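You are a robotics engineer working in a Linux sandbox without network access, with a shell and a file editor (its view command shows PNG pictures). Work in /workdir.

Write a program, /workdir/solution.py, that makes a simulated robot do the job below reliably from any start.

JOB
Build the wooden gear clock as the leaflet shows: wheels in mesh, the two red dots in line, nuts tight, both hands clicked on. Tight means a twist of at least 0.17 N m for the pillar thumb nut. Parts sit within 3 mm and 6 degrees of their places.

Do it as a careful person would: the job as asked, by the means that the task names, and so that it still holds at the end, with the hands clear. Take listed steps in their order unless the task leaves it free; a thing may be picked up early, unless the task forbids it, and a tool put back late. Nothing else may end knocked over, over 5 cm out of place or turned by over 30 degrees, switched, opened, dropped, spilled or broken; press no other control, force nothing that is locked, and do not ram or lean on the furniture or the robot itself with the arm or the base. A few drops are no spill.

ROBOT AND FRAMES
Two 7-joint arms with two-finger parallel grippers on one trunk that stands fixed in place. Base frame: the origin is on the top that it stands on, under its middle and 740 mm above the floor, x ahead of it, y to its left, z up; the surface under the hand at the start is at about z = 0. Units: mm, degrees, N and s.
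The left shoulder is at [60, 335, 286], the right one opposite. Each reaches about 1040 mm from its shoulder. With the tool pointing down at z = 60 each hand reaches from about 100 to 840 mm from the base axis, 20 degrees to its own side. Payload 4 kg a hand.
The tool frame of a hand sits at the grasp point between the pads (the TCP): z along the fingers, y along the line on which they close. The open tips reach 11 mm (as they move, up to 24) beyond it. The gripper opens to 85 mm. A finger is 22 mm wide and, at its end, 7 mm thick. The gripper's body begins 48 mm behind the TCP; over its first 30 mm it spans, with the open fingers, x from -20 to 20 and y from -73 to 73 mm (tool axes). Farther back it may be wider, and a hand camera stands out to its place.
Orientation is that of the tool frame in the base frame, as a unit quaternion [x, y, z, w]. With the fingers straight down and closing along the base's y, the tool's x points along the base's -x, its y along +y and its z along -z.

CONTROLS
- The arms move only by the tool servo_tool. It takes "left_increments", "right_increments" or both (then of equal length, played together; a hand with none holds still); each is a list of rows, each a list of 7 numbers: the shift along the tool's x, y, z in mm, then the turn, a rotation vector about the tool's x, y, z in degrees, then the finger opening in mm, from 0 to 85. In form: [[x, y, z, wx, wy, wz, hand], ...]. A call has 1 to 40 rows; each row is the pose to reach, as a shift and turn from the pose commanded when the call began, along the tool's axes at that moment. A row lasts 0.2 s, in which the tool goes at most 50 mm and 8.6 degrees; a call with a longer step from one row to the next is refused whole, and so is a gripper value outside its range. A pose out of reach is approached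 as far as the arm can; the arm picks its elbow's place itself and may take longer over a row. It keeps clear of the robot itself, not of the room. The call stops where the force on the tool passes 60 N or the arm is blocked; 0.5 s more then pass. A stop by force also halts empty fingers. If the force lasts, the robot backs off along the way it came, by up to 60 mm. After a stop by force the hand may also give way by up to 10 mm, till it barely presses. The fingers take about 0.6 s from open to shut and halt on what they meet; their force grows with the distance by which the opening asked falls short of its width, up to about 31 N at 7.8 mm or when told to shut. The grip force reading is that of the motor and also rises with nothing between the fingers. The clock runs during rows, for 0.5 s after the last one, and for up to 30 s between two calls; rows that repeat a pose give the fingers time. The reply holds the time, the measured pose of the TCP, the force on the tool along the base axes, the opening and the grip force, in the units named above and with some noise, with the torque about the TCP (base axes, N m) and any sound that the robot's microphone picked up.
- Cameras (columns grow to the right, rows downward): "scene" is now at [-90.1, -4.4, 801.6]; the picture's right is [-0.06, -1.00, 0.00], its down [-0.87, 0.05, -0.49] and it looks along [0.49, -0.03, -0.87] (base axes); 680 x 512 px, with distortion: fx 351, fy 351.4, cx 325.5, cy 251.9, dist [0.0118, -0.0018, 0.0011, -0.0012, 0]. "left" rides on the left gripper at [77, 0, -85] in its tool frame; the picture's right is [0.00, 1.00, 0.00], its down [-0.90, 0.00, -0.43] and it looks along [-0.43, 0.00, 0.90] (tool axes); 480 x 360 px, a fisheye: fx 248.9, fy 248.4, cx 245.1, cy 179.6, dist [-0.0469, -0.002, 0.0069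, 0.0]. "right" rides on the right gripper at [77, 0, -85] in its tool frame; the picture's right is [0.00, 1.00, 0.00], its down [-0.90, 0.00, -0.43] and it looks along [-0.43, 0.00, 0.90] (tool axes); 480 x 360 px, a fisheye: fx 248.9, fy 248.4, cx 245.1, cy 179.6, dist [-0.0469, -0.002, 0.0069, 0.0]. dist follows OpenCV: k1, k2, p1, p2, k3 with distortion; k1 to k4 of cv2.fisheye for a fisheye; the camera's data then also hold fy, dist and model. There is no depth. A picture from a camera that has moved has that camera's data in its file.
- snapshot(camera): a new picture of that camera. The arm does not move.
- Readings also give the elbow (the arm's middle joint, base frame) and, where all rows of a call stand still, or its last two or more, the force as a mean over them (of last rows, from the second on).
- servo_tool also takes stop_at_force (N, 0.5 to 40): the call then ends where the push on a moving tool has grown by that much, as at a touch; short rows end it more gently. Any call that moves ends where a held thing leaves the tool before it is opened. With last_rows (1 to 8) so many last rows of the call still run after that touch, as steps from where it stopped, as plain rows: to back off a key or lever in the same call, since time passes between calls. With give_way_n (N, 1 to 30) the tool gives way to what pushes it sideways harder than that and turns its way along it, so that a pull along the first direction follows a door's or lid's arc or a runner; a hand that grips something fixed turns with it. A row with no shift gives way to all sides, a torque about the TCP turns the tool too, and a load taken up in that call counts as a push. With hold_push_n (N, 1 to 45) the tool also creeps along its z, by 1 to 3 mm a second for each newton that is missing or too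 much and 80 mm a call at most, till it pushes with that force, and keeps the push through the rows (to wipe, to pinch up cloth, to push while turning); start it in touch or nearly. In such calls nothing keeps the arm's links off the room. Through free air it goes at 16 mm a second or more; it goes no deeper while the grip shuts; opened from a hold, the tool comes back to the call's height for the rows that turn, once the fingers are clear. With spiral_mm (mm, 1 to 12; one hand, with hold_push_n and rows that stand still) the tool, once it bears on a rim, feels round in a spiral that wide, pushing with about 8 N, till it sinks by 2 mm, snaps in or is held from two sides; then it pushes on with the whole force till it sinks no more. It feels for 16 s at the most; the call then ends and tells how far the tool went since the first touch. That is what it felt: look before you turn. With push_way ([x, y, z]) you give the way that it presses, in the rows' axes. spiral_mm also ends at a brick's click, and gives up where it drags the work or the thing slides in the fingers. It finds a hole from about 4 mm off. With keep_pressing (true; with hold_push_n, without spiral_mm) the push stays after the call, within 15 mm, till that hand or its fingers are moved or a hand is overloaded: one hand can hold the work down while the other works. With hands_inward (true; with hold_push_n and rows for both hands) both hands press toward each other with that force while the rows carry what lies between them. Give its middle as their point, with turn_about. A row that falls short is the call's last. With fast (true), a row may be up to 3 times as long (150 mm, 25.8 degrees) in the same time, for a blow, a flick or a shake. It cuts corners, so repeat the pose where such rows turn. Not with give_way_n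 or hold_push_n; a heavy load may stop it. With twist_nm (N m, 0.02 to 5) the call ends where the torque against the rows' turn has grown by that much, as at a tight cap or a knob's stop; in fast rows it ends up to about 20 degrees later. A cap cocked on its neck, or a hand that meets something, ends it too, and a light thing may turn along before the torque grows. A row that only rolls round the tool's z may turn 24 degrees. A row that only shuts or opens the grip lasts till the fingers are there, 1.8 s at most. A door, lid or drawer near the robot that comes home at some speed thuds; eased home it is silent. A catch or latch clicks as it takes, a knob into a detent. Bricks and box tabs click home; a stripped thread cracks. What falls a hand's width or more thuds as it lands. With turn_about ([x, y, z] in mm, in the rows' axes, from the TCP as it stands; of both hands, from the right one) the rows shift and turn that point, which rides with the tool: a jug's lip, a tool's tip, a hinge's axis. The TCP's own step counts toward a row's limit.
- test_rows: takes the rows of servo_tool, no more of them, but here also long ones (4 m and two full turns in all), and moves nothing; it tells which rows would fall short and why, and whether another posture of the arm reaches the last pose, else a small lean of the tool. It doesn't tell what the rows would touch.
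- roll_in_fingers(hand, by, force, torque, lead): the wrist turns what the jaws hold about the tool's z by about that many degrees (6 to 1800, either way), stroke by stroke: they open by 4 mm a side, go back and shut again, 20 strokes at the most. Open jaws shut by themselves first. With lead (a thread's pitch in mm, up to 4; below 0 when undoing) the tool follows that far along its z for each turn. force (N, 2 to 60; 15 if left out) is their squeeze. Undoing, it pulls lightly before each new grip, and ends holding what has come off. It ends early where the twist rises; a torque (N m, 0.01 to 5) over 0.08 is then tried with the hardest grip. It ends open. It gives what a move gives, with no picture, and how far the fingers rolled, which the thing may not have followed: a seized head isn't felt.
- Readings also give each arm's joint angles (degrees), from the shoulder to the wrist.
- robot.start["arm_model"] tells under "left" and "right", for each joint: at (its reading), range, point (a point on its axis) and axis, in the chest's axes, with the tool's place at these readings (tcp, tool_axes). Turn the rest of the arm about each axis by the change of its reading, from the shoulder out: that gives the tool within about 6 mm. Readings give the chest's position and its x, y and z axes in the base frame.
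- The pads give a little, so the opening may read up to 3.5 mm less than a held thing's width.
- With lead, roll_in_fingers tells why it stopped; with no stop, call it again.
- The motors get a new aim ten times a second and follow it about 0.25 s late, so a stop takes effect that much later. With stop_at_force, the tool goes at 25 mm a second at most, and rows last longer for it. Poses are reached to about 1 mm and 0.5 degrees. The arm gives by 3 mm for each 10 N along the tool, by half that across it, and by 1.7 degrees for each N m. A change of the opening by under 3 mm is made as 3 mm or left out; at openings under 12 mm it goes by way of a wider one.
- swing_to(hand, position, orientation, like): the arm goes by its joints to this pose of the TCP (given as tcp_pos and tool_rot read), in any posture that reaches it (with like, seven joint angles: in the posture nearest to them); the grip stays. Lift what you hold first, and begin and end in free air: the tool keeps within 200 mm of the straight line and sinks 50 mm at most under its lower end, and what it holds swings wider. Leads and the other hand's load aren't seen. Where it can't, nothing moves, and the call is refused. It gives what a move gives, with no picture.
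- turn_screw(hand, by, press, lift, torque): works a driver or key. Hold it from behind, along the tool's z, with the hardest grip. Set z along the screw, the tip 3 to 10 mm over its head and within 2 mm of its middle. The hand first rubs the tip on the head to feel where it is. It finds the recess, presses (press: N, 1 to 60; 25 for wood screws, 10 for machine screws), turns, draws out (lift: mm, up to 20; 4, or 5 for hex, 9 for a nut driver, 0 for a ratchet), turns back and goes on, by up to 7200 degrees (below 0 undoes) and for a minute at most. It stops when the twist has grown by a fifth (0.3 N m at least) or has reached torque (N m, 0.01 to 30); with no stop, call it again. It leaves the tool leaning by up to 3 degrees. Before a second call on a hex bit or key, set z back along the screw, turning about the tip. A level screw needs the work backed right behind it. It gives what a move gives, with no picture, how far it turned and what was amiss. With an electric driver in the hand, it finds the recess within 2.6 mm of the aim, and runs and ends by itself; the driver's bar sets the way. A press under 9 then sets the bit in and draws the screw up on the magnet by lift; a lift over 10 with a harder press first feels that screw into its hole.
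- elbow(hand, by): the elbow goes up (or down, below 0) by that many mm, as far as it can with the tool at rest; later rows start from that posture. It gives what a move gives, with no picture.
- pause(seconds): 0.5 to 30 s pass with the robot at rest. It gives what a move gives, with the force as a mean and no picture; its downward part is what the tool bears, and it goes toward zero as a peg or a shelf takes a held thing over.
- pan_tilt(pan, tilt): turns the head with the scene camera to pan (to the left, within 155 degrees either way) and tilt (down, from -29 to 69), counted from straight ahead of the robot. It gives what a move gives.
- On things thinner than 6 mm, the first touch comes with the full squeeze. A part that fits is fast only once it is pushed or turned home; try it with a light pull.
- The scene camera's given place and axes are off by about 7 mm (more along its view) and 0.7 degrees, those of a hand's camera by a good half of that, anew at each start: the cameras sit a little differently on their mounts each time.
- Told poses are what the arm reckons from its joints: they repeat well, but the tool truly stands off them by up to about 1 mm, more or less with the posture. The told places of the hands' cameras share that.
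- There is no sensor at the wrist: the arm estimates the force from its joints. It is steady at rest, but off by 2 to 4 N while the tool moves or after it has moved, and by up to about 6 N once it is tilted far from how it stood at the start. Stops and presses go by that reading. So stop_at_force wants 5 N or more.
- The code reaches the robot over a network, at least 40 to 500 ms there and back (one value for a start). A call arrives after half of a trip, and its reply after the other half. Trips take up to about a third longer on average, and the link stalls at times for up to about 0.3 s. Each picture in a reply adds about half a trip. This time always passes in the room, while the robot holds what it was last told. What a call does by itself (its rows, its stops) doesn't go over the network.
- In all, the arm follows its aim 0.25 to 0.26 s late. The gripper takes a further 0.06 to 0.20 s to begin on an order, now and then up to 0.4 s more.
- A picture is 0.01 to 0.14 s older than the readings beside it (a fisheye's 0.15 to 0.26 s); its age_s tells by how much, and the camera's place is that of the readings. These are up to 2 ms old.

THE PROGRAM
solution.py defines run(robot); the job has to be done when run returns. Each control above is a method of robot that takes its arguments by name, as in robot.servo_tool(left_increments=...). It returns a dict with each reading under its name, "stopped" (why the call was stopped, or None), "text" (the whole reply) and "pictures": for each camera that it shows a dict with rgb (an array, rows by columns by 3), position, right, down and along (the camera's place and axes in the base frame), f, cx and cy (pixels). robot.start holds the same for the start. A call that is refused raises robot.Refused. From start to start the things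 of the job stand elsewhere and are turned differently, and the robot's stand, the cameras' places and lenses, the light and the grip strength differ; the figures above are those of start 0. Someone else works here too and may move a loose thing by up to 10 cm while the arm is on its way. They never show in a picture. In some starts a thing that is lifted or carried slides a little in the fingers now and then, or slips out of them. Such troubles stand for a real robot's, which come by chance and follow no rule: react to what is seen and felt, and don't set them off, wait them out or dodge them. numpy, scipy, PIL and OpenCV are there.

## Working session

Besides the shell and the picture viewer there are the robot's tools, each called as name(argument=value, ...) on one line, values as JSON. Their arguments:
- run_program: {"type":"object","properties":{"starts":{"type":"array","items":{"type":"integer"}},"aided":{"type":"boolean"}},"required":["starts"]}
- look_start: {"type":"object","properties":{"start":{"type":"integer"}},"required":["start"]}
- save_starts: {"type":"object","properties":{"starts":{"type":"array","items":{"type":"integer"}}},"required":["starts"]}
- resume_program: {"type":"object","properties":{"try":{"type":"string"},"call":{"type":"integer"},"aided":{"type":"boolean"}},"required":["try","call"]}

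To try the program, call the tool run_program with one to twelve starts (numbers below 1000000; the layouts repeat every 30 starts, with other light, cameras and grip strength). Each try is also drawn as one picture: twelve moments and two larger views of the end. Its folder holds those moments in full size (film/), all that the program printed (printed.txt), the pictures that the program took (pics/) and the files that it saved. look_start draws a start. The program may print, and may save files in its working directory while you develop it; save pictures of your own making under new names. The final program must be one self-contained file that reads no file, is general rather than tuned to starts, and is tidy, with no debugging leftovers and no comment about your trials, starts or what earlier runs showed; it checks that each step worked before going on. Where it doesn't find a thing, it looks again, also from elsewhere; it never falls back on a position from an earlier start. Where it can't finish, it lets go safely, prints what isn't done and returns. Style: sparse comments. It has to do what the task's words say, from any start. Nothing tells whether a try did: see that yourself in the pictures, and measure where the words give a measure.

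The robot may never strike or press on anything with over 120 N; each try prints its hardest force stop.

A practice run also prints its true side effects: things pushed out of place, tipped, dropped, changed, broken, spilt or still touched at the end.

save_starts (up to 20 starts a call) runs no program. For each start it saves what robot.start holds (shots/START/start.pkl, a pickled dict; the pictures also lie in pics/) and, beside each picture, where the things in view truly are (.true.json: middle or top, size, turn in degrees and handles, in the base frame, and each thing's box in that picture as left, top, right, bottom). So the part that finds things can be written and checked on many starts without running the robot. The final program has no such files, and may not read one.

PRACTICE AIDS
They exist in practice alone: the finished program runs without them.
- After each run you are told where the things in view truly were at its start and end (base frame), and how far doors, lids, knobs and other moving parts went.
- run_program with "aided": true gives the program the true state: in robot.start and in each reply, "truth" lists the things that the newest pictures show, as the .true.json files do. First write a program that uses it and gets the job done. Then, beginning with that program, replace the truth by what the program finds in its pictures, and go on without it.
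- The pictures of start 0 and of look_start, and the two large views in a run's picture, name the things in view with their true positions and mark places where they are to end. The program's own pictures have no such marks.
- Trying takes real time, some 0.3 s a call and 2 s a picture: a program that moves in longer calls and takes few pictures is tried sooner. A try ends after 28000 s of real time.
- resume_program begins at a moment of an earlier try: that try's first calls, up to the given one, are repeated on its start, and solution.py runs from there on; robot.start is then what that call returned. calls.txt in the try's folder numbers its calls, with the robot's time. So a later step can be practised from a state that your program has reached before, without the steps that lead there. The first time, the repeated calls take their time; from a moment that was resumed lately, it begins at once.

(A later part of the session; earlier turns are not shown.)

```bash
cd /workdir/dev; cat vision.py
```

```text
# ---------------------------------------------------------------- seeing

SURE, PLAIN = .4, .52
GRID = 1.5
GROUND = np.stack(np.meshgrid(np.arange(40, 640, GRID), np.arange(-640, 640, GRID), 0), -1)[:, :, 0].astype(np.float32)


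def gripper_boxes(gap):
    """The fingers and what lies behind them, as (low, high) corners in the tool frame."""
    tip, half = tip_reach(gap), gap / 2
    finger = [([-11, half, tip - 38], [11, half + 7.2, tip]),
              ([-8, half + 2, tip - 38], [8, half + 11, tip - 7]),
              ([-14, half + 2, tip - 58], [14, half + 16, tip - 35]),
              ([-14, half + 2, tip - 58], [14, half + 31, tip - 42]),
              ([-20, 0, -110], [20, max(52, half + 31), min(-48, tip - 55)])]
    boxes = np.array(finger, float)
    return np.vstack([boxes, np.sort(boxes * [1, -1, 1], axis=1), [[[-38, -43, -160], [38, 43, -72]]]])


def sample(image, uv):
    shape = uv.shape[:-1]
    uv = uv.astype(np.float32).reshape(-1, shape[-1], 2)
    values = cv2.remap(image, uv, None, cv2.INTER_LINEAR, borderMode=cv2.BORDER_REPLICATE)
    return values.reshape(*shape, *image.shape[2:])


def grain(rgb, blur):
    """Per pixel, how clearly an edge runs there, as the cosine and sine of twice its normal's angle."""
    tone = np.log(cv2.GaussianBlur(rgb, (0, 0), blur) + 25)
    tone += 1.5 * (tone - tone.mean(2, keepdims=True))
    dv, du = np.gradient(tone, axis=(0, 1))
    uu, vv, uv = (du * du).sum(2), (dv * dv).sum(2), (du * dv).sum(2)
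    scale = .7 * (uu + vv) + .6 * cv2.GaussianBlur(uu + vv, (0, 0), 1.5 * blur + 1) + (.045 / (blur + .7)) ** 2
    return np.dstack([(uu - vv) / scale, 2 * uv / scale]).astype(np.float32)


class Picture:
    """A picture from a hand's fisheye camera."""

    def __init__(self, data, hand):
        self.rgb = np.asarray(data['rgb'], np.float32)
        self.focal = np.array([data['f'], data['fy']], float)
        self.centre = np.array([data['cx'], data['cy']], float)
        self.bend = [*data['dist'][::-1], 1]
        axes = Rotation.from_matrix(np.array([data['right'], data['down'], data['along']]).T).as_matrix()
        self.told = np.array(data['position'], float), axes
        self.hand = hand
        self.tool = hand.pos, hand.axes, hand.gap
        self.fields = {}
        tag_picture(self)  #DBG

    @cached_property
    def grey(self):
        """The log colour of a mid grey, with the cast taken from the grey finger pads."""
        gap = self.tool[2]
        pads = self.pads().point([[11, side * (gap / 2 + 4.4), tip_reach(gap) - back]
                                  for side in (1, -1) for back in range(12, 33, 4)])
        cast = np.median(np.log(sample(self.rgb, self.project(pads)) + 10), axis=0)
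        return cast - cast.mean() + np.median(np.log(self.rgb[20:200:4, 60:420:4] + 10).mean(2))

    def camera(self, mount=None):
        """The camera's place and axes, corrected by how it really sits on the hand."""
        mount = self.hand.mount if mount is None else mount
        place, axes = self.told
        return place + axes @ mount[:3], axes @ turn(mount[3:])

    @property
    def eye(self):
        return self.camera()[0]

    def project(self, points, mount=None):
        place, axes = self.camera(mount)
        local = (points - place) @ axes
        flat = local[..., :2]
        radius = np.sqrt((flat ** 2).sum(-1)) + 1e-9
        angle = np.arctan2(radius, local[..., 2])
        return flat * (angle * np.polyval(self.bend, angle ** 2) / radius)[..., None] * self.focal + self.centre

    def shows(self, points, others=()):
        (pos, axes, gap), eye = self.tool, self.eye
        local = ((points - pos) @ axes)[:, None, None]
        boxes = gripper_boxes(gap) + [[-1, -.3, -1], [1, .3, 1]]
        ends = (boxes - local) / ((eye - pos) @ axes - local + 1e-9)
        seen = self.covers(self.project(points))
        seen &= ~(np.maximum(ends.min(2).max(2), 0) < np.minimum(ends.max(2).min(2), 1)).any(1)
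        for other in others:
            seen &= ~other.hides(points, eye)
        return seen

    @cached_property
    def matt(self):
        """The picture with its brightness evened out, so that highlights on brass make no edges."""
        rgb = self.rgb + 15
        return rgb * (110 / rgb.mean(2, keepdims=True)) ** .75 - 15

    def colours(self, shape):
        return self.matt if shape.tint == YELLOW else self.rgb

    def grain(self, shape, blur):
        blur = min((.8, 1.4, 2.4, 4.), key=lambda b: abs(math.log(b / blur)))
        key = blur, shape.tint == YELLOW
        if key not in self.fields:
            self.fields[key] = grain(self.colours(shape), blur)
        return self.fields[key]

    def plan(self, z):
        """The work area at height z as seen from straight above, and where the picture covers it."""
        uv = self.project(GROUND + np.float32(z * UP))
        return sample(self.rgb, uv), self.covers(uv)

    def covers(self, uv):
        inside = ((uv > 5) & (uv < np.array(self.rgb.shape[1::-1]) - 6)).all(-1)
        return inside & (np.linalg.norm(uv - self.centre, axis=-1) < 240)

    def trace(self, part, others=()):
        """The part's visible edge points, with their normals and lengths in the picture."""
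        points, along = part.outline(self.eye)
        seen = self.shows(points, [part, *others]) | (part.shape is PADS)
        points, along = points[seen], along[seen]
        step = self.project(points + along / 2) - self.project(points - along / 2)
        return points, unit(step)[:, ::-1] * [1, -1], np.linalg.norm(step, axis=1)

    def pads(self):
        return Part(PADS, *self.tool[:2])

    def pixels_per_mm(self, point):
        return self.focal[0] / np.linalg.norm(point - self.eye)

    def nearest_edges(self, shape, points, normals, reach):
        """Where the picture has an edge beside each point, and how much to trust it."""
        offsets = np.arange(-reach - 2, reach + 2.01, .5)
        line = self.project(points)[:, None] + offsets[:, None] * normals[:, None]
        beside = normals[:, None, ::-1] * [.8, -.8]
        profile = sum(sample(self.colours(shape), line + side * beside) for side in (-1, 0, 1)) / 3
        slope = 2 * np.linalg.norm(gaussian_filter1d(profile, 1.3, axis=1, order=1), axis=2)[:, 3:-3]
        offsets, before, here, after = offsets[4:-4], slope[:, :-2], slope[:, 1:-1], slope[:, 2:]
        merit = np.where((here >= before) & (here > after), np.sqrt(here) * np.exp(-(offsets / reach) ** 2), 0)
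        best = np.arange(len(points)), merit.argmax(1)
        offset = offsets[best[1]] + .25 * (before - after)[best] / np.minimum((before + after - 2 * here)[best], -1e-6)
        trust = np.where(merit[best] > 0, here[best] ** 2 / (here[best] ** 2 + 25), 0)
        return self.project(points) + np.clip(offset, -reach, reach)[:, None] * normals, trust


def match(part, pictures, shifts=np.zeros((1, 3)), blur=.5, others=()):
    """How well the part's edges fit the pictures at each of the shifts; near 0 for no likeness."""
    total, length = np.zeros(len(shifts)), 0.
    for picture in pictures:
        points, normals, lengths = picture.trace(part, others)
        if len(points) < 8:
            continue
        field = picture.grain(part.shape, blur * picture.pixels_per_mm(part.middle))
        doubled = np.c_[normals[:, 0] ** 2 - normals[:, 1] ** 2, 2 * normals[:, 0] * normals[:, 1]]
        total += (sample(field, picture.project(points + shifts[:, None])) * doubled).sum(2) @ lengths
        length += lengths.sum()
    return total / (length + 25)


def lattice(reach, step, ways=np.eye(3)[:2]):
    ticks = np.arange(-(reach // step), reach // step + 1) * step
    return np.stack(np.meshgrid(*[ticks] * len(ways)), -1).reshape(-1, len(ways)) @ ways


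def slide(part, pictures, reach, step, others=(), ways=np.eye(3)[:2]):
    """The part shifted to where it fits best."""
    shifts = lattice(reach, step, ways)
    scores = match(part, pictures, shifts, step * .6, others)
    return replace(part.moved(shifts[scores.argmax()]), score=scores.max())


def refine(part, pictures, slack, others=(), frame=np.eye(3), reaches=(3, 2, 1.5), mount_slack=0.):
    """Fits the part to the edges. `slack` is how far it may be off: three shifts and three turns in `frame`.

    With `mount_slack`, the camera's seat on the hand is fitted as well.
    """
    hand = pictures[0].hand
    slack = np.r_[slack, np.zeros(6) + mount_slack]
    free, state = np.flatnonzero(slack), np.zeros(12)
    mount = hand.mount

    def placed(x):
        return part.moved(frame @ x[:3], frame @ x[3:6])

    def misses(x):
        now = placed(x)
        return np.concatenate([((picture.project((pads or now).point(local), mount + x[6:]) - found) * normals).sum(1)
                               for picture, pads, local, normals, found, _ in pairs])

    for reach in reaches:
        pairs = []
        for picture in pictures:
            for pads in [None, picture.pads()] if slack[6:].any() else [None]:
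                now = pads or placed(state)
                points, normals, lengths = picture.trace(now, others)
                if len(points) >= 8:
                    found, trust = picture.nearest_edges(now.shape, points, normals, 1.5 if pads else reach)
                    pairs.append((picture, pads, (points - now.pos) @ now.axes, normals, found, trust * lengths.clip(0, 3)))
        if not pairs:
            return replace(part, score=0.)
        trust, miss = np.concatenate([pair[-1] for pair in pairs]), misses(state)
        slopes = np.array([misses(state + .01 * np.eye(12)[i]) - miss for i in free]).T * 100
        step = np.zeros(len(free))
        for spread in reach * np.array([.6, .4, .3, .25, .25]):
            weighted = slopes.T * trust / (1 + ((miss + slopes @ step) / spread) ** 2)
            step = -np.linalg.solve(weighted @ slopes + np.diag(slack[free] ** -2.),
                                    weighted @ miss + state[free] / slack[free] ** 2)
        state[free] += step
        hand.mount = mount + state[6:]
    part = placed(state)
    return replace(part, score=match(part, pictures, others=others)[0])


MOUNT_SLACK = (4, 4, 4, .6, .6, .6)


def seat_camera(picture):
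    """Finds how the camera sits on the hand from where it sees the open fingers."""
    hand, axes = picture.hand, picture.told[1]
    pads = picture.pads()
    for reach, step in ((16, 2), (2, .5)):
        pads = slide(pads, [picture], reach, step, ways=axes.T)
    hand.mount = hand.mount - np.r_[(pads.pos - picture.pads().pos) @ axes, 0, 0, 0]
    return refine(picture.pads(), [picture], np.zeros(6), reaches=(2.5, 2, 1.5, 1.5), mount_slack=MOUNT_SLACK).score


def peaks(field, least, count):
    top = (field >= cv2.dilate(field, np.ones((9, 9)))) & (field > least)
    return GROUND[top][np.argsort(-field[top])[:count]].astype(float)


def round_faces(shape, pictures, floor):
    """Places where the first of the shape's rims, and those level with it, may be."""
    z = shape.rims[0][1]
    reach = round(shape.rims[0][0] / GRID) + 3
    u, v = np.meshgrid(*[np.arange(-reach, reach + 1) * GRID] * 2)
    band = sum(np.exp(-((np.hypot(u, v) - r) / 1.2) ** 2) for r, level in shape.rims if level == z)
    twice = 2 * np.arctan2(v, u)
    total = weight = 0
    for picture in pictures:
        rgb, covered = picture.plan(floor + z)
        field = grain(rgb, .7) * covered[..., None]
        total = total + sum(cv2.filter2D(field[..., i], -1, band * wave(twice) / band.sum())
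                            for i, wave in enumerate((np.cos, np.sin)))
        weight = weight + covered
    return [upright(shape, at_height(p, floor)) for p in peaks(np.float32(total / np.sqrt(weight + .5)), .2, 6)]


def tinted_spots(shape, picture):
    rgb, covered = picture.plan(20)
    tone = cv2.GaussianBlur(np.log(rgb + 25) @ np.float32(shape.tint), (0, 0), 1.5)
    standout = cv2.morphologyEx(tone, cv2.MORPH_TOPHAT, np.ones((21, 21)))
    return peaks(cv2.GaussianBlur(standout, (0, 0), 3) * covered, .12, 5) + 20 * UP


def material_share(part, picture, others=()):
    """How much of the part's visible surface has the colour that it should."""
    shares = []
    for material, radius, z in part.shape.skin:
        points = part.point(circle(radius, z)[:, :3])
        points = points[picture.shows(points, [part, *others])]
        if len(points) > 3:
            red, green, blue = (np.log(sample(picture.rgb, picture.project(points)) + 10) - picture.grey).T
            traits = np.array([red - green, green - blue, (red + green + blue) / 3]).T
            low, high = np.array(material).T
            shares.append(np.exp(-(((traits - traits.clip(low, high)) / [.05, .06, .2]) ** 2).sum(1)).mean())
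    return (2 * np.mean(shares) + min(shares)) / 3 if shares else 0.


def rated(part, pictures, others=()):
    share = max(material_share(part, picture, others) for picture in pictures) if part.shape.skin else 1.
    return replace(part, score=match(part, pictures, others=others)[0] * (.35 + .65 * min(1., share / .7)))


def nearest_views(pictures, point, count=3):
    showing = [picture for picture in pictures if picture.shows(point[None])[0]] or pictures
    return sorted(showing, key=lambda picture: np.linalg.norm(picture.eye - point))[:count]


def spun(part, pictures, others=(), reach=180.):
    """The part spun about its axis to where its marks fit, and its dot looks red."""
    def merit(turned):
        reds = [0.]
        for picture in pictures if part.shape.dot else ():
            dot = turned.point([part.shape.dot])
            if picture.shows(dot, [turned, *others])[0]:
                reds.append((np.log(sample(picture.rgb, picture.project(dot))[0] + 10) - picture.grey) @ RED)
        return match(turned, pictures[:2], blur=.8, others=others)[0] + .25 * max(reds)

    reach = min(reach, part.shape.period // 4 * 2 + 2)
    return max((part.moved(0, part.axes[:, 2] * angle) for angle in np.arange(-reach, reach, 2.)), key=merit)


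def settle(part, pictures, others=(), slack=(3, 3, 4, 2, 2, 2), reach=4):
    """The part fitted to the pictures from a guess that is a few millimetres off and turned anyhow."""
    slack = np.array(slack, float)
    fitted = refine(slide(core(part), pictures, reach, 1, others), pictures, slack, others)
    if part.shape.marks:
        fitted = refine(spun(replace(fitted, shape=part.shape), pictures, others), pictures, slack, others)
    return rated(fitted, pictures, others)


def level_or_leaning(guess, pictures, others=()):
    """The part standing near the guess: level, unless a lean fits clearly better."""
    level = upright(guess.shape, guess.middle - UP * guess.shape.height / 2, guess.spin)
    level = replace(slide(core(level), pictures, 10.5, 1.5, others, np.eye(3)), shape=guess.shape)
    level = settle(level, pictures, others, (3, 3, 4, 0, 0, 2), reach=2)
    leaning = rated(refine(level, pictures, (3, 3, 4, 10, 10, 2), others, reaches=(4, 3, 2, 1.5)), pictures, others)
    return leaning if leaning.tilt > 3 and leaning.score > level.score + .04 else level


def distinct(parts):
    """The best of each group of parts that claim the same place, best first."""
    kept = []
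    for part in sorted(parts, key=lambda p: -p.score):
        if all(apart(part.middle, other.middle) > 14 for other in kept):
            kept.append(part)
    return kept


def standing(shape, pictures, others=()):
    plain = replace(shape, marks=())
    guesses = [guess for floor in shape.floors for guess in round_faces(plain, pictures, floor)]
    guesses = distinct(settle(guess, nearest_views(pictures, guess.middle), others) for guess in guesses)
    return [settle(replace(guess, shape=shape), nearest_views(pictures, guess.middle), others) for guess in guesses[:5]]


def lying(shape, pictures, spot, eye, others=()):
    """The best fit of the shape on its side, somewhere on the ray from `eye` through `spot`."""
    radius, guesses = (shape.radius + shape.drums[-1].radius) / 2, []
    plain = replace(shape, marks=())
    for floor in shape.floors:
        middle = eye + (spot - eye) * (eye[2] - floor - radius) / (eye[2] - spot[2])
        views = nearest_views(pictures, middle)
        for angle in range(0, 180 if shape.lying_tilt == 90 else 360, 20):
            axes = turn([0, 0, angle]) @ turn([0, shape.lying_tilt, 0])
            guesses.append((slide(Part(plain, middle - axes[:, 2] * shape.height / 2, axes), views, 9, 1.5, others), views))
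    guesses.sort(key=lambda guess: -guess[0].score)
    slack = np.array([4, 4, 6, 25, 25, 25.])
    fits = [rated(refine(guess, views, slack, others, reaches=(5, 4, 3, 2, 1.5)), views, others) for guess, views in guesses[:6]]
    return replace(max(fits, key=lambda fit: fit.score), shape=shape)


def fallen(shape, pictures, others=()):
    """Fits of the shape on its side, wherever its colour stands out and no known part explains that."""
    found, explained = [], [other.middle for other in others]
    for picture in pictures if shape.tint else ():
        for spot in tinted_spots(shape, picture):
            if all(np.linalg.norm(np.cross(unit(spot - picture.eye), p - picture.eye)) > 14 for p in explained):
                found.append(lying(shape, pictures, spot, picture.eye, others))
                explained += [found[-1].middle] if found[-1].score > SURE else []
    return distinct(found)
```

```bash
cd /workdir/dev; cat motion.py grips.py
```

```text
# ---------------------------------------------------------------- arms

CAMERA_PLACE = np.array([77., 0., -85.])
UPPER_ARM, FOREARM, WRIST_BACK = 421., 314., 310.
REACH = (258., 705.)
SAFE_HEIGHT = 122.
FORWARD_LIMIT = 500.


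def tool_axes(yaw, pitch=0.):
    """Fingers down with the camera behind the heading `yaw`; pitch swings the tips toward that heading."""
    return turn([0, 0, yaw]) @ turn([0, 180 - pitch, 0])


def tip_reach(gap):
    """How far the finger tips stand beyond the TCP at this opening."""
    return math.sqrt(57.15 ** 2 - (gap / 2 - 6) ** 2) - 33.15


class Hand:
    def __init__(self, robot, side):
        self.robot, self.side = robot, side
        self.sign = 1 if side == 'left' else -1
        start = robot.start
        self.shoulder = np.array(start['chest position']) + start['arm_model'][side]['point'][1]
        self.mount = np.zeros(6)
        self.parked = False
        self.held, self.held_gap = None, 0.
        self.sounds = []
        self.read(start)
        self.aim = self.pos, self.axes
        self.opening = min(85., self.gap)

    def read(self, reply):
        self.pos = np.array(reply[self.side + '_tcp_pos'], float)
        self.axes = Rotation.from_quat(reply[self.side + '_tool_rot']).as_matrix()
        self.force = np.array(reply[self.side + '_ft_force'], float)
        self.gap = reply[self.side + '_finger_gap']
        self.joints = reply[self.side + '_joint angles']
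        self.stopped = reply['stopped']
        self.sounds += [line for line in reply['text'].splitlines() if line.startswith('heard')]

    @property
    def load(self):
        return self.held.carried(self.pos, self.axes)

    @property
    def clicked(self):
        return any('snap' in sound or 'click' in sound for sound in self.sounds)

    def wrist(self, pos, yaw, pitch):
        return pos - WRIST_BACK * tool_axes(yaw, pitch)[:, 2] - self.shoulder

    @property
    def pitch(self):
        axes = self.aim[1]
        return math.degrees(math.atan2(axes[:, 2] @ np.cross(axes[:, 1], UP), -axes[2, 2]))

    @property
    def yaw(self):
        """The tool's heading, counted on through the range of the last joint."""
        pos, axes = self.aim
        rolled = self.joints[6] + self.joints[4] * math.cos(math.radians(self.joints[5]))
        rough = bearing(pos - WRIST_BACK * axes[:, 2] - self.shoulder) + self.sign * (180 - rolled)
        return rough + wrap(bearing(axes[:, 1]) - 90 - rough)

    def reaches(self, pos, yaw, pitch):
        wrist, axes = self.wrist(pos, yaw, pitch), tool_axes(yaw, pitch)
        span, way = np.linalg.norm(wrist), bearing(wrist)
        if not (REACH[0] < span < REACH[1] and 20 < self.sign * (yaw - way) < 340 and math.hypot(*wrist[:2]) > 200):
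            return False
        droop = math.acos((FOREARM ** 2 + span ** 2 - UPPER_ARM ** 2) / (2 * FOREARM * span)) - math.asin(wrist[2] / span)
        if (heading(way) * math.cos(droop) - UP * math.sin(droop)) @ axes[:, 2] < math.cos(math.radians(110)):
            return False
        return apart(pos + axes @ CAMERA_PLACE, self.shoulder) > 92 and apart(pos, self.shoulder) > 70

    def rows(self, poses):
        start, axes = self.aim
        return [[*map(float, axes.T @ (p - start)), *map(float, turn_vector(axes.T @ r)), float(self.opening)]
                for p, r in poses]

    def play(self, poses, gap=None, **options):
        """Runs through (position, axes) poses and keeps track of where the arm is now aimed."""
        self.opening = self.opening if gap is None else gap
        start = self.aim[0]
        self.read(self.robot.servo_tool(**{self.side + '_increments': self.rows(poses)}, **options))
        pos, axes = poses[-1]
        if self.stopped:
            way = unit(pos - start)
            pos = start + way * (way @ (self.pos - start))
        shift, twist = self.pos - pos, turn_vector(self.axes @ axes.T)
        lost = np.linalg.norm(shift) > 1.8 or np.linalg.norm(twist) > 1.1 or 'hold_push_n' in options
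        share = 1. if lost else .2
        self.aim = pos + share * shift, turn(share * twist) @ axes
        if self.held and (self.gap < self.held_gap - 4 or 'left the tool' in (self.stopped or '')):
            self.held = None
            raise Trouble('it slipped out of the fingers')

    def line(self, pos, axes=None, step=30., **options):
        """A short straight move, `step` mm a row."""
        start, first = self.aim
        twist = np.zeros(3) if axes is None else turn_vector(axes @ first.T)
        n = min(40, max(1, math.ceil(np.linalg.norm(pos - start) / step), math.ceil(np.linalg.norm(twist) / 8)))
        self.play([(start + t * (pos - start), turn(t * twist) @ first) for t in np.arange(1, n + 1) / n], **options)

    def shift(self, by, **options):
        self.line(self.aim[0] + by, **options)

    def stir(self, pose, radius, pivot, twist):
        """Presses down lightly while circling round the pose and rocking about the upright line through `pivot`."""
        centre, poses = at_height(pose.pos, self.aim[0][2]), []
        for k in range(1, 19):
            spin = turn(UP * twist * math.sin(math.radians(40 * k)))
            poses.append((pivot + spin @ (centre - pivot) + heading(30. * k) * radius * (k < 17), spin @ pose.axes))
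        self.play(poses, hold_push_n=7, push_way=(-UP @ self.aim[1]).tolist())

    def set_gap(self, gap):
        self.held = None
        self.play([self.aim], gap=gap)

    def take_over(self, reply):
        self.read(reply)
        self.aim = self.pos, self.axes

    def look(self):
        self.read(self.robot.pause(seconds=.5))
        return Picture(self.robot.snapshot(camera=self.side)['pictures'][self.side], self)

    def route(self, pos, yaw, pitch, via):
        """Poses up to the height `via`, across with the wrist kept off the shoulder, and down."""
        start, yaw0, pitch0 = self.aim[0], self.yaw, self.pitch
        first, last = at_height(start, max(start[2], via)), at_height(pos, max(pos[2], via))
        wrist0, wrist1 = self.wrist(first, yaw0, pitch0), self.wrist(last, yaw, pitch)
        nearest = min(REACH[0] + 10, np.linalg.norm(wrist0), np.linalg.norm(wrist1))
        narrowest = min(220, math.hypot(*wrist0[:2]), math.hypot(*wrist1[:2]))
        roll0, roll1 = yaw0 - bearing(wrist0), yaw - bearing(wrist1)
        shares = np.linspace(0, 1, 81)[1:]
        dense = [(start + t * (first - start), yaw0, pitch0) for t in shares[3::4]]
        for t in shares:
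            wrist, lean = wrist0 + t * (wrist1 - wrist0), pitch0 + t * (pitch - pitch0)
            wrist[2] = first[2] + t * (last[2] - first[2]) + WRIST_BACK * math.cos(math.radians(lean)) - self.shoulder[2]
            least = max(narrowest, math.sqrt(max(0., nearest ** 2 - wrist[2] ** 2)))
            wrist[:2] *= max(1., least / math.hypot(*wrist[:2]))
            way = bearing(wrist) + roll0 + t * (roll1 - roll0)
            dense.append((self.shoulder + wrist + WRIST_BACK * tool_axes(way, lean)[:, 2], way, lean))
        dense += [(last + t * (pos - last), yaw, pitch) for t in shares[3::4]]
        poses, kept = [], (start, yaw0, pitch0)
        for i, (here, ahead) in enumerate(zip(dense, dense[1:])):
            far = np.linalg.norm(ahead[0] - kept[0]) > 42 or math.hypot(ahead[1] - kept[1], ahead[2] - kept[2]) > 7.9
            corner = i in (19, 99) and np.linalg.norm(here[0] - kept[0]) > 5
            if far or corner:
                kept = here
                poses.append((here[0], tool_axes(here[1], here[2])))
        return poses + [(pos, tool_axes(yaw, pitch))]

    def rehearse(self, poses):
        poses = poses[::-math.ceil(len(poses) / 40)][::-1]
        try:
            return 'fall short' not in self.robot.test_rows(**{self.side + '_increments': self.rows(poses)})['text']
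        except self.robot.Refused:
            return False

    def can_travel(self, *goal):
        """Whether the route is within reach, once the shoulder joints are unwound where they are near their ends."""
        wound = max(abs(self.joints[0]), abs(self.joints[2]))
        if wound < 150 and self.rehearse(self.route(*goal)):
            return True
        if wound < 100:
            return False
        self.park()
        return self.rehearse(self.route(*goal))

    def travel(self, pos, yaw, pitch, via, gap=None):
        """A move through free air."""
        self.parked = False
        for attempt in range(4):
            poses = self.route(pos, yaw, pitch, via)
            calls = math.ceil(len(poses) / 20) if abs(yaw - self.yaw) > 165 else math.ceil(len(poses) / 40)
            for part in np.array_split(np.arange(len(poses)), calls):
                self.play([poses[i] for i in part], gap=gap)
                if self.stopped or np.linalg.norm(self.pos - poses[part[-1]][0]) > 8:
                    break
            if np.linalg.norm(self.pos - pos) < 3 and np.linalg.norm(turn_vector(self.axes.T @ poses[-1][1])) < 1.5:
                return
            if self.stopped and 'force' in self.stopped:
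                break
        raise OutOfReach(f'the {self.side} arm did not get to {pos.round()}')

    def turned_for(self, pos, yaw):
        """The same heading, counted so that it lies in the range of the last joint."""
        middle = bearing(pos - self.shoulder) + self.sign * 180
        return middle + wrap(yaw - middle)

    def park(self):
        """Out of the way, high up on its own side and with the elbow up."""
        if self.parked:
            return
        pos, yaw, gap = np.array([330., self.sign * 470, 360]), self.sign * 90, None if self.held else 85
        if abs(self.joints[0]) < 90 and abs(self.joints[2]) < 50 and self.can_travel(pos, yaw, 0, 200):
            self.travel(pos, yaw, 0, 200, gap=gap)
        else:
            log('   swing', self.side, self.joints, self.pos)  #DBG
            self.shift(UP * max(1., pos[2] - self.pos[2]), gap=gap)
            self.take_over(self.robot.swing_to(hand=self.side, position=pos.tolist(),
                                               orientation=Rotation.from_matrix(tool_axes(yaw)).as_quat().tolist(),
                                               like=[self.sign * 25, 5, 0, 95, 0, 80, 115]))
        self.parked = True

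    def view(self, point, distance, slant=15., yaw=None, lean=0.):
        """A picture of `point` from about this distance, `slant` degrees off the tool's axis."""
        ray, options = np.array([-math.sin(math.radians(slant)), 0, math.cos(math.radians(slant))]), []
        wanted = self.yaw if yaw is None else yaw
        for pitch in (0, -10, 10, -20, 20, -30, 30, -40):
            for way in wanted + np.arange(-180, 180, 15):
                axes = tool_axes(way, pitch)
                back = max(distance, (SAFE_HEIGHT + 30 * bool(self.held) - point[2] + (axes @ CAMERA_PLACE)[2]) / -(axes @ ray)[2])
                pos = point - axes @ (CAMERA_PLACE + back * ray)
                way = self.turned_for(pos, way)
                if back < 450 and self.reaches(pos, way, pitch) and pos[0] < FORWARD_LIMIT:
                    options.append((abs(way - wanted) + 5 * abs(pitch - lean), pos, way, pitch))
        for _, pos, way, pitch in sorted(options, key=lambda option: option[0])[:25]:
            if self.can_travel(pos, way, pitch, SAFE_HEIGHT):
                self.travel(pos, way, pitch, SAFE_HEIGHT + 30 * bool(self.held), gap=None if self.held else 85)
                return self.look()
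        raise OutOfReach(f'the {self.side} arm cannot look at {point.round()}')


# ---------------------------------------------------------------- grips

@dataclass
class Pose:
    pos: np.ndarray
    axes: np.ndarray
    yaw: float
    pitch: float


def box_points(low, high):
    size = max(5., np.max(high - low) / 6)
    ticks = [np.linspace(a, b, math.ceil((b - a) / size) + 1) for a, b in zip(low, high)]
    points = np.stack(np.meshgrid(*ticks), -1).reshape(-1, 3)
    return points[((points == low) | (points == high)).any(1)]


@lru_cache
def gripper_points(gap):
    camera = CAMERA_PLACE + [[-30, -20, -30], [20, 20, 12]]
    wrist = np.array([[-46., -46, -340], [50, 46, -160]])
    return np.vstack([box_points(*box) for box in (*gripper_boxes(gap), camera, wrist)])


def clearance(pose, gap, obstacles, backdrop):
    """The room between the hand and the parts, the boards and the leaflet that leans behind them."""
    local = gripper_points(round(gap))
    points = pose.pos + local @ pose.axes.T
    room = points[local[:, 2] < -12, 2].min() - 14
    if abs(pose.pitch) > 15:
        room = min(room, (backdrop + .55 * points[:, 2] - points[:, 0]).min())
    low = points[points[:, 2] < 110]
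    return min([room] + [part.distance(low).min() for part in obstacles if len(low)])


def grips_on(part):
    """(cost, pose) for each way to take the part."""
    width, lowest = part.shape.grip
    axis, tip = part.axes[:, 2], tip_reach(width)
    if part.shape is RING:
        ways = [(angle + side, part.point(heading(angle) * 92.35) - part.pos)
                for angle in np.arange(0., 360, 15) for side in (-90, 90)]
        ways, pitches = [(part.spin + yaw, off) for yaw, off in ways], (0, -10, 10)
    elif part.shape.period == 360:
        ways, pitches = [(part.spin, 0), (part.spin + 180, 0)], (0, -8, 8, -16)
    elif part.stands:
        ways = [(yaw, 0) for yaw in np.arange(0., 360, 7.5)]
        pitches = (0, -8, 8, -16, 16, -24, 24, -32, 32, -40, 40, -48)
    else:
        ways, pitches = [(bearing(axis), 0), (bearing(axis) + 180, 0)], range(-65, 45, 5)
    for yaw, off in ways:
        for pitch in pitches:
            axes = tool_axes(yaw, pitch)
            across, along = axes[:, 0], axes[:, 2]
            lean = math.degrees(math.asin(np.clip(across @ axis, -1, 1)))
            if along @ axis > .65:
                continue
            # The corner of the pads that is nearest to the foot goes down to `lowest`.
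            corner = part.pos + off + axis * (lowest + 1.8 * part.shape.radius * max(0., along @ axis))
            if part.stands:
                sideways = 11 * max(0., 1 - abs(lean) / 25)
                corner -= np.sign(lean) * sideways * (across - axis * (across @ axis))
            pos = corner + np.sign(lean) * 11 * across - tip * along
            if not part.stands:
                lift = unit(UP - axis * axis[2])
                floor = max(part.bottom + 2.5, part.middle[2] - 9)
                pos += lift * (floor - (pos + tip * along)[2] + 11 * abs(across[2])) / lift[2]
            askew = math.degrees(math.asin(np.clip(axes[:, 1] @ axis, -1, 1)))
            yield math.hypot(pitch, lean) + 2 * abs(askew), Pose(pos, axes, yaw, pitch)


def in_grip(part, pos, axes):
    """The part in the tool frame, once the pads have centred and squared it."""
    held = part.within(pos, axes)
    axis = held.axes[:, 2]
    held = held.moved(0, np.degrees(np.cross(axis, unit(axis * [1, 0, 1]))))
    sideways = math.copysign(92.35, held.pos[1]) if part.shape is RING else 0.
    return replace(held, pos=np.array([held.pos[0], sideways, held.pos[2]]))


def pose_for(held, goal, yaw, period=0.):
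    """The tool pose, headed about `yaw`, that puts the held part at the goal; its spin counts modulo `period`."""
    axes = goal.axes @ held.axes.T
    exact = bearing(axes[:, 1]) - 90
    yaw += wrap(exact - yaw, period) if period else 0.
    axes = turn(UP * (yaw - exact)) @ axes
    return Pose(goal.pos - axes @ held.pos, axes, yaw, math.degrees(math.atan2(-axes[2, 0], -axes[2, 2])))


def peek_place(pose, height):
    """From here the camera looks along the fingers, past anything that they hold, at where the pose would put them."""
    return at_height(pose.pos - pose.axes @ [65, 0, 70], height)


def clutter(part, pose, gap, picture):
    """How unlike the rest of the surface it looks where the finger tips come down."""
    floor = part.bottom
    tips = [[x, side * (gap / 2 + y), tip_reach(gap)] for x in range(-12, 13, 4) for y in (1, 5, 9) for side in (1, -1)]
    under = (pose.pos + tips @ pose.axes.T) * [1, 1, 0] + floor * UP
    around = at_height(part.middle, floor) + heading(np.arange(0., 360, 10)) * (part.shape.radius + 7)
    tones = []
    for points in (under, around):
        points = points[picture.shows(points, [part])]
        if len(points) < 5:
            return 0.
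        tones.append(-np.diff(np.log(sample(picture.rgb, picture.project(points)) + 10)))
    return np.mean(np.linalg.norm(tones[0] - np.median(tones[1], axis=0), axis=1) > .16)
```

```bash
cd /workdir/dev; sed -n 1,330p task.py
```

```text
# ---------------------------------------------------------------- the job

@dataclass(eq=False)
class Seat(Part):
    """A part where it belongs, in the frame of the plate."""
    depth: float = 0.   # how far it slides from the first touch to its seat; 0 for a mere rest
    period: float = 0.  # the turn after which it fits again; 0 if it fits anyhow
    mate: Shape = None  # the pinion that it has to mesh with


def seat_of(shape, spot, z, spin=0., **traits):
    return Seat(shape, at_height(spot, z), turn(UP * spin), **traits)


CENTRE = np.zeros(3)
SEATS = [seat_of(CANNON, CENTRE, 33, depth=34),
         seat_of(PIN, HOLE, 23, depth=8),
         seat_of(MINUTE_WHEEL, HOLE, 33, depth=25.5, period=360 / 30, mate=CANNON),
         seat_of(HOUR_WHEEL, CENTRE, 42, depth=43, period=360 / 32, mate=PINION),
         *[seat_of(PILLAR, stud, 31, depth=38.5) for stud in STUDS],
         seat_of(RING, CENTRE, 55, depth=14.5, period=360),
         *[seat_of(NUT, stud, 66.5, depth=3.1) for stud in STUDS],
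         seat_of(SHORT_HAND, CENTRE, 72, 55, depth=5, period=360),
         seat_of(LONG_HAND, CENTRE, 80, -60, depth=5, period=360)]
BAYS = (15., 255.)
TIGHT = .25
SPARE = 10.
ATTEMPTS = 6


@dataclass
class Plan:
    cost: float
    part: Part
    pose: Pose
    target: Seat


def overlap(a, b):
    twins = a.shape is b.shape and apart(a.middle, b.middle) < 1.5 * a.shape.radius
    return twins or a.holds(b.middle) or b.holds(a.middle)


def carrying_height(held):
    return max(SAFE_HEIGHT, 100 + math.hypot(held.pos[0], held.pos[2]))


class Job:
    def __init__(self, robot):
        self.robot = robot
        self.hands = Hand(robot, 'left'), Hand(robot, 'right')
        self.hand = self.hands[0]
        self.plate = None
        self.levels = {}
        self.todo = list(SEATS)
        self.built = []
        self.loose = []
        self.last_seen = None
        self.failed_grips = []
        self.way_back = None

    @property
    def clock(self):
        """The plate with all that has been put on it."""
        return replace(self.plate, shape=joined(self.built))

    def goal(self, seat):
        return seat.carried(self.plate.pos, self.plate.axes)

    def others(self, part):
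        near = [other for other in self.loose if apart(other.pos, part.pos) < 180 and other.score > .3]
        return [self.clock] + [other for other in near if other is not part and not overlap(other, part)]

    def use(self, hand):
        """Makes way for this hand, and takes heights as its arm reckons them."""
        self.hand = hand
        self.hands[hand is self.hands[0]].park()
        if hand.side in self.levels:
            self.plate = replace(self.plate, pos=at_height(self.plate.pos, self.levels[hand.side]))

    # ------------------------------------------------------------ finding things

    def sweep(self, hand, x=300., distance=310., ys=(430, 290, 150, 10, -130)):
        self.use(hand)
        pictures = []
        for y in ys:
            with suppress(OutOfReach):
                pictures.append(hand.view(np.array([x, hand.sign * y, 20.]), distance, 0, hand.sign * 90))
        return pictures

    def find_plate(self, pictures):
        hand = self.hand
        for x in (300., 200., 400., None):
            found = standing(joined(self.built), pictures, [hand.load] if hand.held else []) if pictures else []
            log('plate?', [(p.pos, p.spin, p.score) for p in found[:2]])  #DBG
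            if found and max(p.score for p in found) > SURE:
                plate = max(found, key=lambda p: p.score)
                level = self.levels.get(hand.side, plate.pos[2])
                self.plate = upright(PLATE, at_height(plate.pos, level), plate.spin)
                return
            pictures = self.sweep(hand, x, ys=(150, 10, -130)) if x else ()
        raise Trouble('the back plate is not to be seen')

    def track_plate(self, picture, others=(), spot=None):
        """Fits the whole clock to the picture, and then the edges round the spot; False if it is not there."""
        clock, pictures = self.clock, [picture]
        clock = refine(slide(clock, pictures, 6, 1, others), pictures, (3, 3, 0, 0, 0, 2), others, reaches=(5, 3, 2, 1.5))
        log('   plate', clock.pos - self.plate.pos, wrap(clock.spin - self.plate.spin), clock.score, err(clock))  #DBG
        if clock.score < SURE:
            return False
        if spot is not None:
            near = replace(clock, shape=around(clock.shape, spot))
            near = refine(near, pictures, (.7, .7, 0, 0, 0, 0), others, reaches=(2, 1.5))
            log('   near', near.pos - clock.pos, near.score); show('seat', picture, [near], others, near.point(at_height(spot, 50)))  #DBG
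            clock = near if near.score > .3 else clock
        self.plate = replace(clock, shape=PLATE)
        return True

    def calibrate(self, hand):
        """Sweeps this side of the table and learns how the camera sits on the hand."""
        for _ in range(3):
            pictures = self.sweep(hand)
            for picture in pictures:
                hand.mount = np.zeros(6)
                if seat_camera(picture) > .65:
                    break
            self.find_plate(pictures)
            top = self.plate.point(PLATE_TOP * UP)
            views = [hand.view(top, 215, 12, bearing(top - hand.shoulder) + hand.sign * way, lean)
                     for way, lean in ((130, 0), (220, 0), (130, 10), (45, -20))]
            views += nearest_views(pictures, top, 2)
            plate = refine(self.plate, views, [5, 5, 5, .3, .3, 3], reaches=(7, 5, 3, 2, 1.5, 1.5), mount_slack=MOUNT_SLACK)
            log('calibrated', hand.side, hand.mount, plate.pos, plate.spin, plate.tilt, [match(plate, [view])[0] for view in views], err(plate))  #DBG
            if all(match(plate, [view])[0] > SURE for view in views):
                self.plate = upright(PLATE, plate.pos, plate.spin)
                self.levels[hand.side] = plate.pos[2]
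                return pictures
        raise Trouble(f'the {hand.side} camera does not agree with the arm')

    def lacking(self, shape, least=0.):
        return sum(seat.shape is shape for seat in self.todo) - sum(p.shape is shape and p.score > least for p in self.loose)

    def take_stock(self, sweeps, shapes):
        """Adds what the pictures show of these shapes to the loose parts; gives the less likely finds."""
        found = list(self.loose)
        for search in (standing, fallen):
            others = [self.clock] + [part for part in self.loose if part.score > .45]
            for shape in shapes:
                if search is standing or self.lacking(shape, .45) > 0:
                    found += [part for pictures in sweeps if pictures for part in search(shape, pictures, others)]
            self.loose, spare = [], []
            for part in sorted(found, key=lambda p: -p.score):
                if part.score > .25 and not any(overlap(part, other) for other in [self.clock, *self.loose]):
                    (self.loose if self.lacking(part.shape) > 0 else spare).append(part)
        for part in [p for p in self.loose + spare[:3] if p.shape in shapes]: log('   stock' if part in self.loose else '   spare', part.shape.name, part.middle, part.tilt, part.score, err(part))  #DBG
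        return spare

    def survey(self):
        for hand in self.hands:
            hand.park()
        sweeps = [self.calibrate(hand) for hand in self.hands]
        self.take_stock(sweeps, list(dict.fromkeys(seat.shape for seat in self.todo)))

    def guesses(self, shape):
        """Places where a part of this shape may be, looking further and further for it."""
        def known():
            return sorted((part for part in self.loose if part.shape is shape), key=lambda part: -part.score)

        def seen_in(pictures):
            spare = self.take_stock([pictures], [shape])
            return known() + [part for part in spare if part.shape is shape][:1]

        yield from known()
        spot = at_height(self.plate.pos if self.last_seen is None else self.last_seen, 20)
        hands = sorted(self.hands, key=lambda hand: apart(spot, hand.shoulder) - 200 * (hand is self.hand))
        self.use(hands[0])
        with suppress(OutOfReach):
            yield from seen_in([hands[0].view(spot, 250, slant) for slant in (-5, 22)])
        for x, distance, ys in ((300., 310., (430, 290, 150, 10)), (170., 230., (520, 410, 300, 190, 80, -30)),
                                (400., 230., (520, 410, 300, 190, 80, -30))):
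            for hand in hands:
                yield from seen_in(self.sweep(hand, x, distance, ys))

    def inspect(self, hand, guess):
        """The best fit of the part in two close pictures of where it is thought to be, and the first of them."""
        self.use(hand)
        shape, others = guess.shape, self.others(guess)
        distance, slants = (260, (4, 18)) if shape is RING else (180, (-3, 27))
        pictures = [hand.view(guess.middle, distance, slant) for slant in slants]
        fits = [level_or_leaning(guess, pictures, others)]
        if shape.tint and (fits[0].score < PLAIN or not guess.stands):
            fits.append(lying(shape, pictures, guess.middle, pictures[0].eye, others))
        if max(fit.score for fit in fits) < PLAIN:
            about = [level_or_leaning(fit, pictures, others) for fit in standing(shape, pictures, others)[:3]]
            about += fallen(shape, pictures, others + [fit for fit in fits + about if fit.score > SURE])
            fits += [fit for fit in about if not overlap(fit, self.clock)]
        part = max(fits, key=lambda fit: fit.score)
        log('inspected', hand.side, part.shape.name, part.pos, part.tilt, part.spin, part.score, [f.score for f in fits], err(part))  #DBG
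        for picture in pictures: show('inspect', picture, [part], others, prior=guess)  #DBG
        return part, pictures[0]

    def find(self, seat):
        """A close look at a part for this seat, with the hand that is best placed to take it."""
        for guess in self.guesses(seat.shape):
            for _ in range(3):
                hand = min(self.hands, key=lambda hand: self.effort(hand, guess, seat))
                self.loose = [other for other in self.loose if not (other.shape is seat.shape and overlap(other, guess))]
                try:
                    part, picture = self.inspect(hand, guess)
                except OutOfReach:
                    break
                if max(part.score, guess.score) > SURE:
                    self.last_seen = (part if part.score > SURE else guess).middle
                if part.score < .3:
                    break
                if apart(part.middle, guess.middle) < 25 and part.stands == guess.stands:
                    if part.score < SURE:
                        break
                    return part, picture
                guess = part
        raise Trouble('it is not to be seen')

    # ------------------------------------------------------------ planning

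    def room(self, pose, width, parts):
        return clearance(pose, width + SPARE, parts, self.plate.pos[0] + 170)

    def rests(self, shape):
        """Flat places between the studs where a part can be set down and gripped anew."""
        if shape is RING:
            return []
        radius, z = (92.5, RING_TOP) if any(part.shape is RING for part in self.built) else (80, PLATE_TOP)
        period = 360 if shape.period == 360 else 0
        return [seat_of(shape, heading(bay) * radius, z, bay + side, period=period)
                for bay in BAYS for side in ((90, -90) if period else (0,))]

    def turnings(self, part):
        """Rests for the lying part, turned so that it can be stood up from there."""
        rests, options = self.rests(part.shape), []
        for rest, angle in product(rests, range(0, 360, 30)):
            laid = part.moved(0, unit(np.cross(UP, part.axes[:, 2])) * (part.shape.lying_tilt - part.tilt))
            laid = laid.moved(rest.pos - at_height(laid.middle, laid.bottom), UP * angle)
            laid = Seat(part.shape, laid.pos, laid.axes, period=360)
            costs = [plan.cost for hand in self.hands for plan in self.grips(hand, self.goal(laid), rests)]
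            options += [(min(costs), laid)] if costs else []
        return [laid for _, laid in sorted(options, key=lambda option: option[0])[:10]]

    def placings(self, hand, held, seat):
        """Tool poses that seat the held part, those that need little turning first."""
        goal = self.goal(seat)
        others = self.others(goal)
        for swing in [0] if seat.period == 360 else sorted(range(-180, 180, 15), key=abs):
            pose = pose_for(held, goal, hand.yaw + swing, seat.period)
            if pose.pitch > (25 if seat.depth else 62) or pose.pitch < (-25 if seat.depth else -68):
                return
            pose.yaw = hand.turned_for(pose.pos, pose.yaw)
            places = pose.pos, peek_place(pose, carrying_height(held))
            if all(hand.reaches(place, pose.yaw + play, pose.pitch) for place in places for play in (-8, 8)):
                lift = 0 if seat.depth else 4.5
                if self.room(replace(pose, pos=pose.pos + UP * lift), seat.shape.grip[0], others) > max(2., lift):
                    yield pose

    def grips(self, hand, part, targets, picture=None):
        """The best plan, or with a picture the best few, by which this hand takes the part to one of the targets."""
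        width, others, plans = part.shape.grip[0], self.others(part), []
        ways = [(cost, twin, pose) for twin in either_way_up(part) for cost, pose in grips_on(twin)]
        for cost, twin, pose in sorted(ways, key=lambda way: way[0]):
            if len(plans) >= (40 if picture else 1):
                break
            pose.yaw = hand.turned_for(pose.pos, pose.yaw)
            if not all(hand.reaches(pose.pos + UP * lift, pose.yaw, pose.pitch) for lift in (0, 50)):
                continue
            room, held = self.room(pose, width, others), in_grip(twin, pose.pos, pose.axes)
            target = room > 1 and next((target for target in targets if any(self.placings(hand, held, target))), None)
            if not target:
                continue
            cost += abs(pose.yaw - hand.yaw) / 25 + 3 * max(0., 5 - room) + .4 * max(0., pose.pitch)
            cost += sum(40 for side, yaw in self.failed_grips if side == hand.side and abs(wrap(yaw - pose.yaw, 180)) < 25)
            if picture:
                cost += 40 * clutter(twin, pose, width + SPARE, picture)
                cost += 8 * (not hand.reaches(peek_place(pose, SAFE_HEIGHT), pose.yaw, pose.pitch))
            plans.append(Plan(cost, twin, pose, target))
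        return sorted(plans, key=lambda plan: plan.cost)

    def plans(self, hand, part, seat, picture=None):
        """Ways to the seat, or else to a rest from which that is easier."""
        for stage in range(0 if part.stands else 1, 2 if part.stands else 3):
            targets = [seat] if stage == 0 else self.rests(part.shape) if stage == 1 else self.turnings(part)
            if plans := self.grips(hand, part, targets, picture):
                return [replace(plan, cost=plan.cost + 120 * stage) for plan in plans]
        return []

    def effort(self, hand, part, seat):
        plans = self.plans(hand, part, seat)
        refusals = sum(side == hand.side for side, _ in self.failed_grips)
        return (plans[0].cost if plans else 500) + apart(part.pos, hand.shoulder) / 12 + 30 * refusals

    # ------------------------------------------------------------ taking and setting down

    def take(self, part, seat, picture):
        """Grips and lifts the part; gives the seat or rest that it is to go to."""
        hand, width = self.hand, part.shape.grip[0]
        for plan in self.plans(hand, part, seat, picture):
            pose = plan.pose
            if hand.can_travel(pose.pos, pose.yaw, pose.pitch, SAFE_HEIGHT):
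                break
        else:
            self.loose.append(part)
            self.failed_grips += [(hand.side, 0.), (hand.side, 90.)]
            raise Trouble(f'the {hand.side} hand cannot get at it')
        log('grip', hand.side, plan.cost, pose.pos, pose.yaw, pose.pitch, 'to seat' if plan.target is seat else 'to rest T%.0f' % plan.target.tilt)  #DBG
        part, others, pictures = plan.part, self.others(part), []
        peek, hover = peek_place(pose, SAFE_HEIGHT), pose.pos + 35 * UP
        can_peek = hand.reaches(peek, pose.yaw, pose.pitch) and hand.can_travel(peek, pose.yaw, pose.pitch, SAFE_HEIGHT)
        for place in (peek, hover) if can_peek else (hover,):
            hand.travel(place, pose.yaw, pose.pitch, SAFE_HEIGHT, gap=width + SPARE)
            pictures.append(hand.look())
        seen = slide(part, pictures, 2, 1, others, np.eye(3)[:2 + can_peek])
        seen = rated(refine(seen, pictures, (2, 2, 2 if can_peek else .3, 0, 0, 1), others), pictures, others)
        log('hover', seen.pos - part.pos, seen.score, err(seen)); [show('hover', p, [seen], others, prior=part) for p in pictures]  #DBG
        if rated(seen, pictures[-1:], others).score < .28:
            raise Trouble('it is no longer where it was')
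        pose.pos = pose.pos + seen.pos - part.pos
        hand.line(pose.pos, pose.axes, step=4, stop_at_force=8)
        self.failed_grips.append((hand.side, pose.yaw))
        if hand.stopped and hand.pos[2] > pose.pos[2] + 4:
            raise Trouble('the fingers came down on something')
        hand.set_gap(max(0., width - 9))
        log('closed', hand.gap, hand.pos - pose.pos, hand.force, 'J', np.round(hand.joints).astype(int).tolist())  #DBG
        if abs(hand.gap - width) > 3.5:
```

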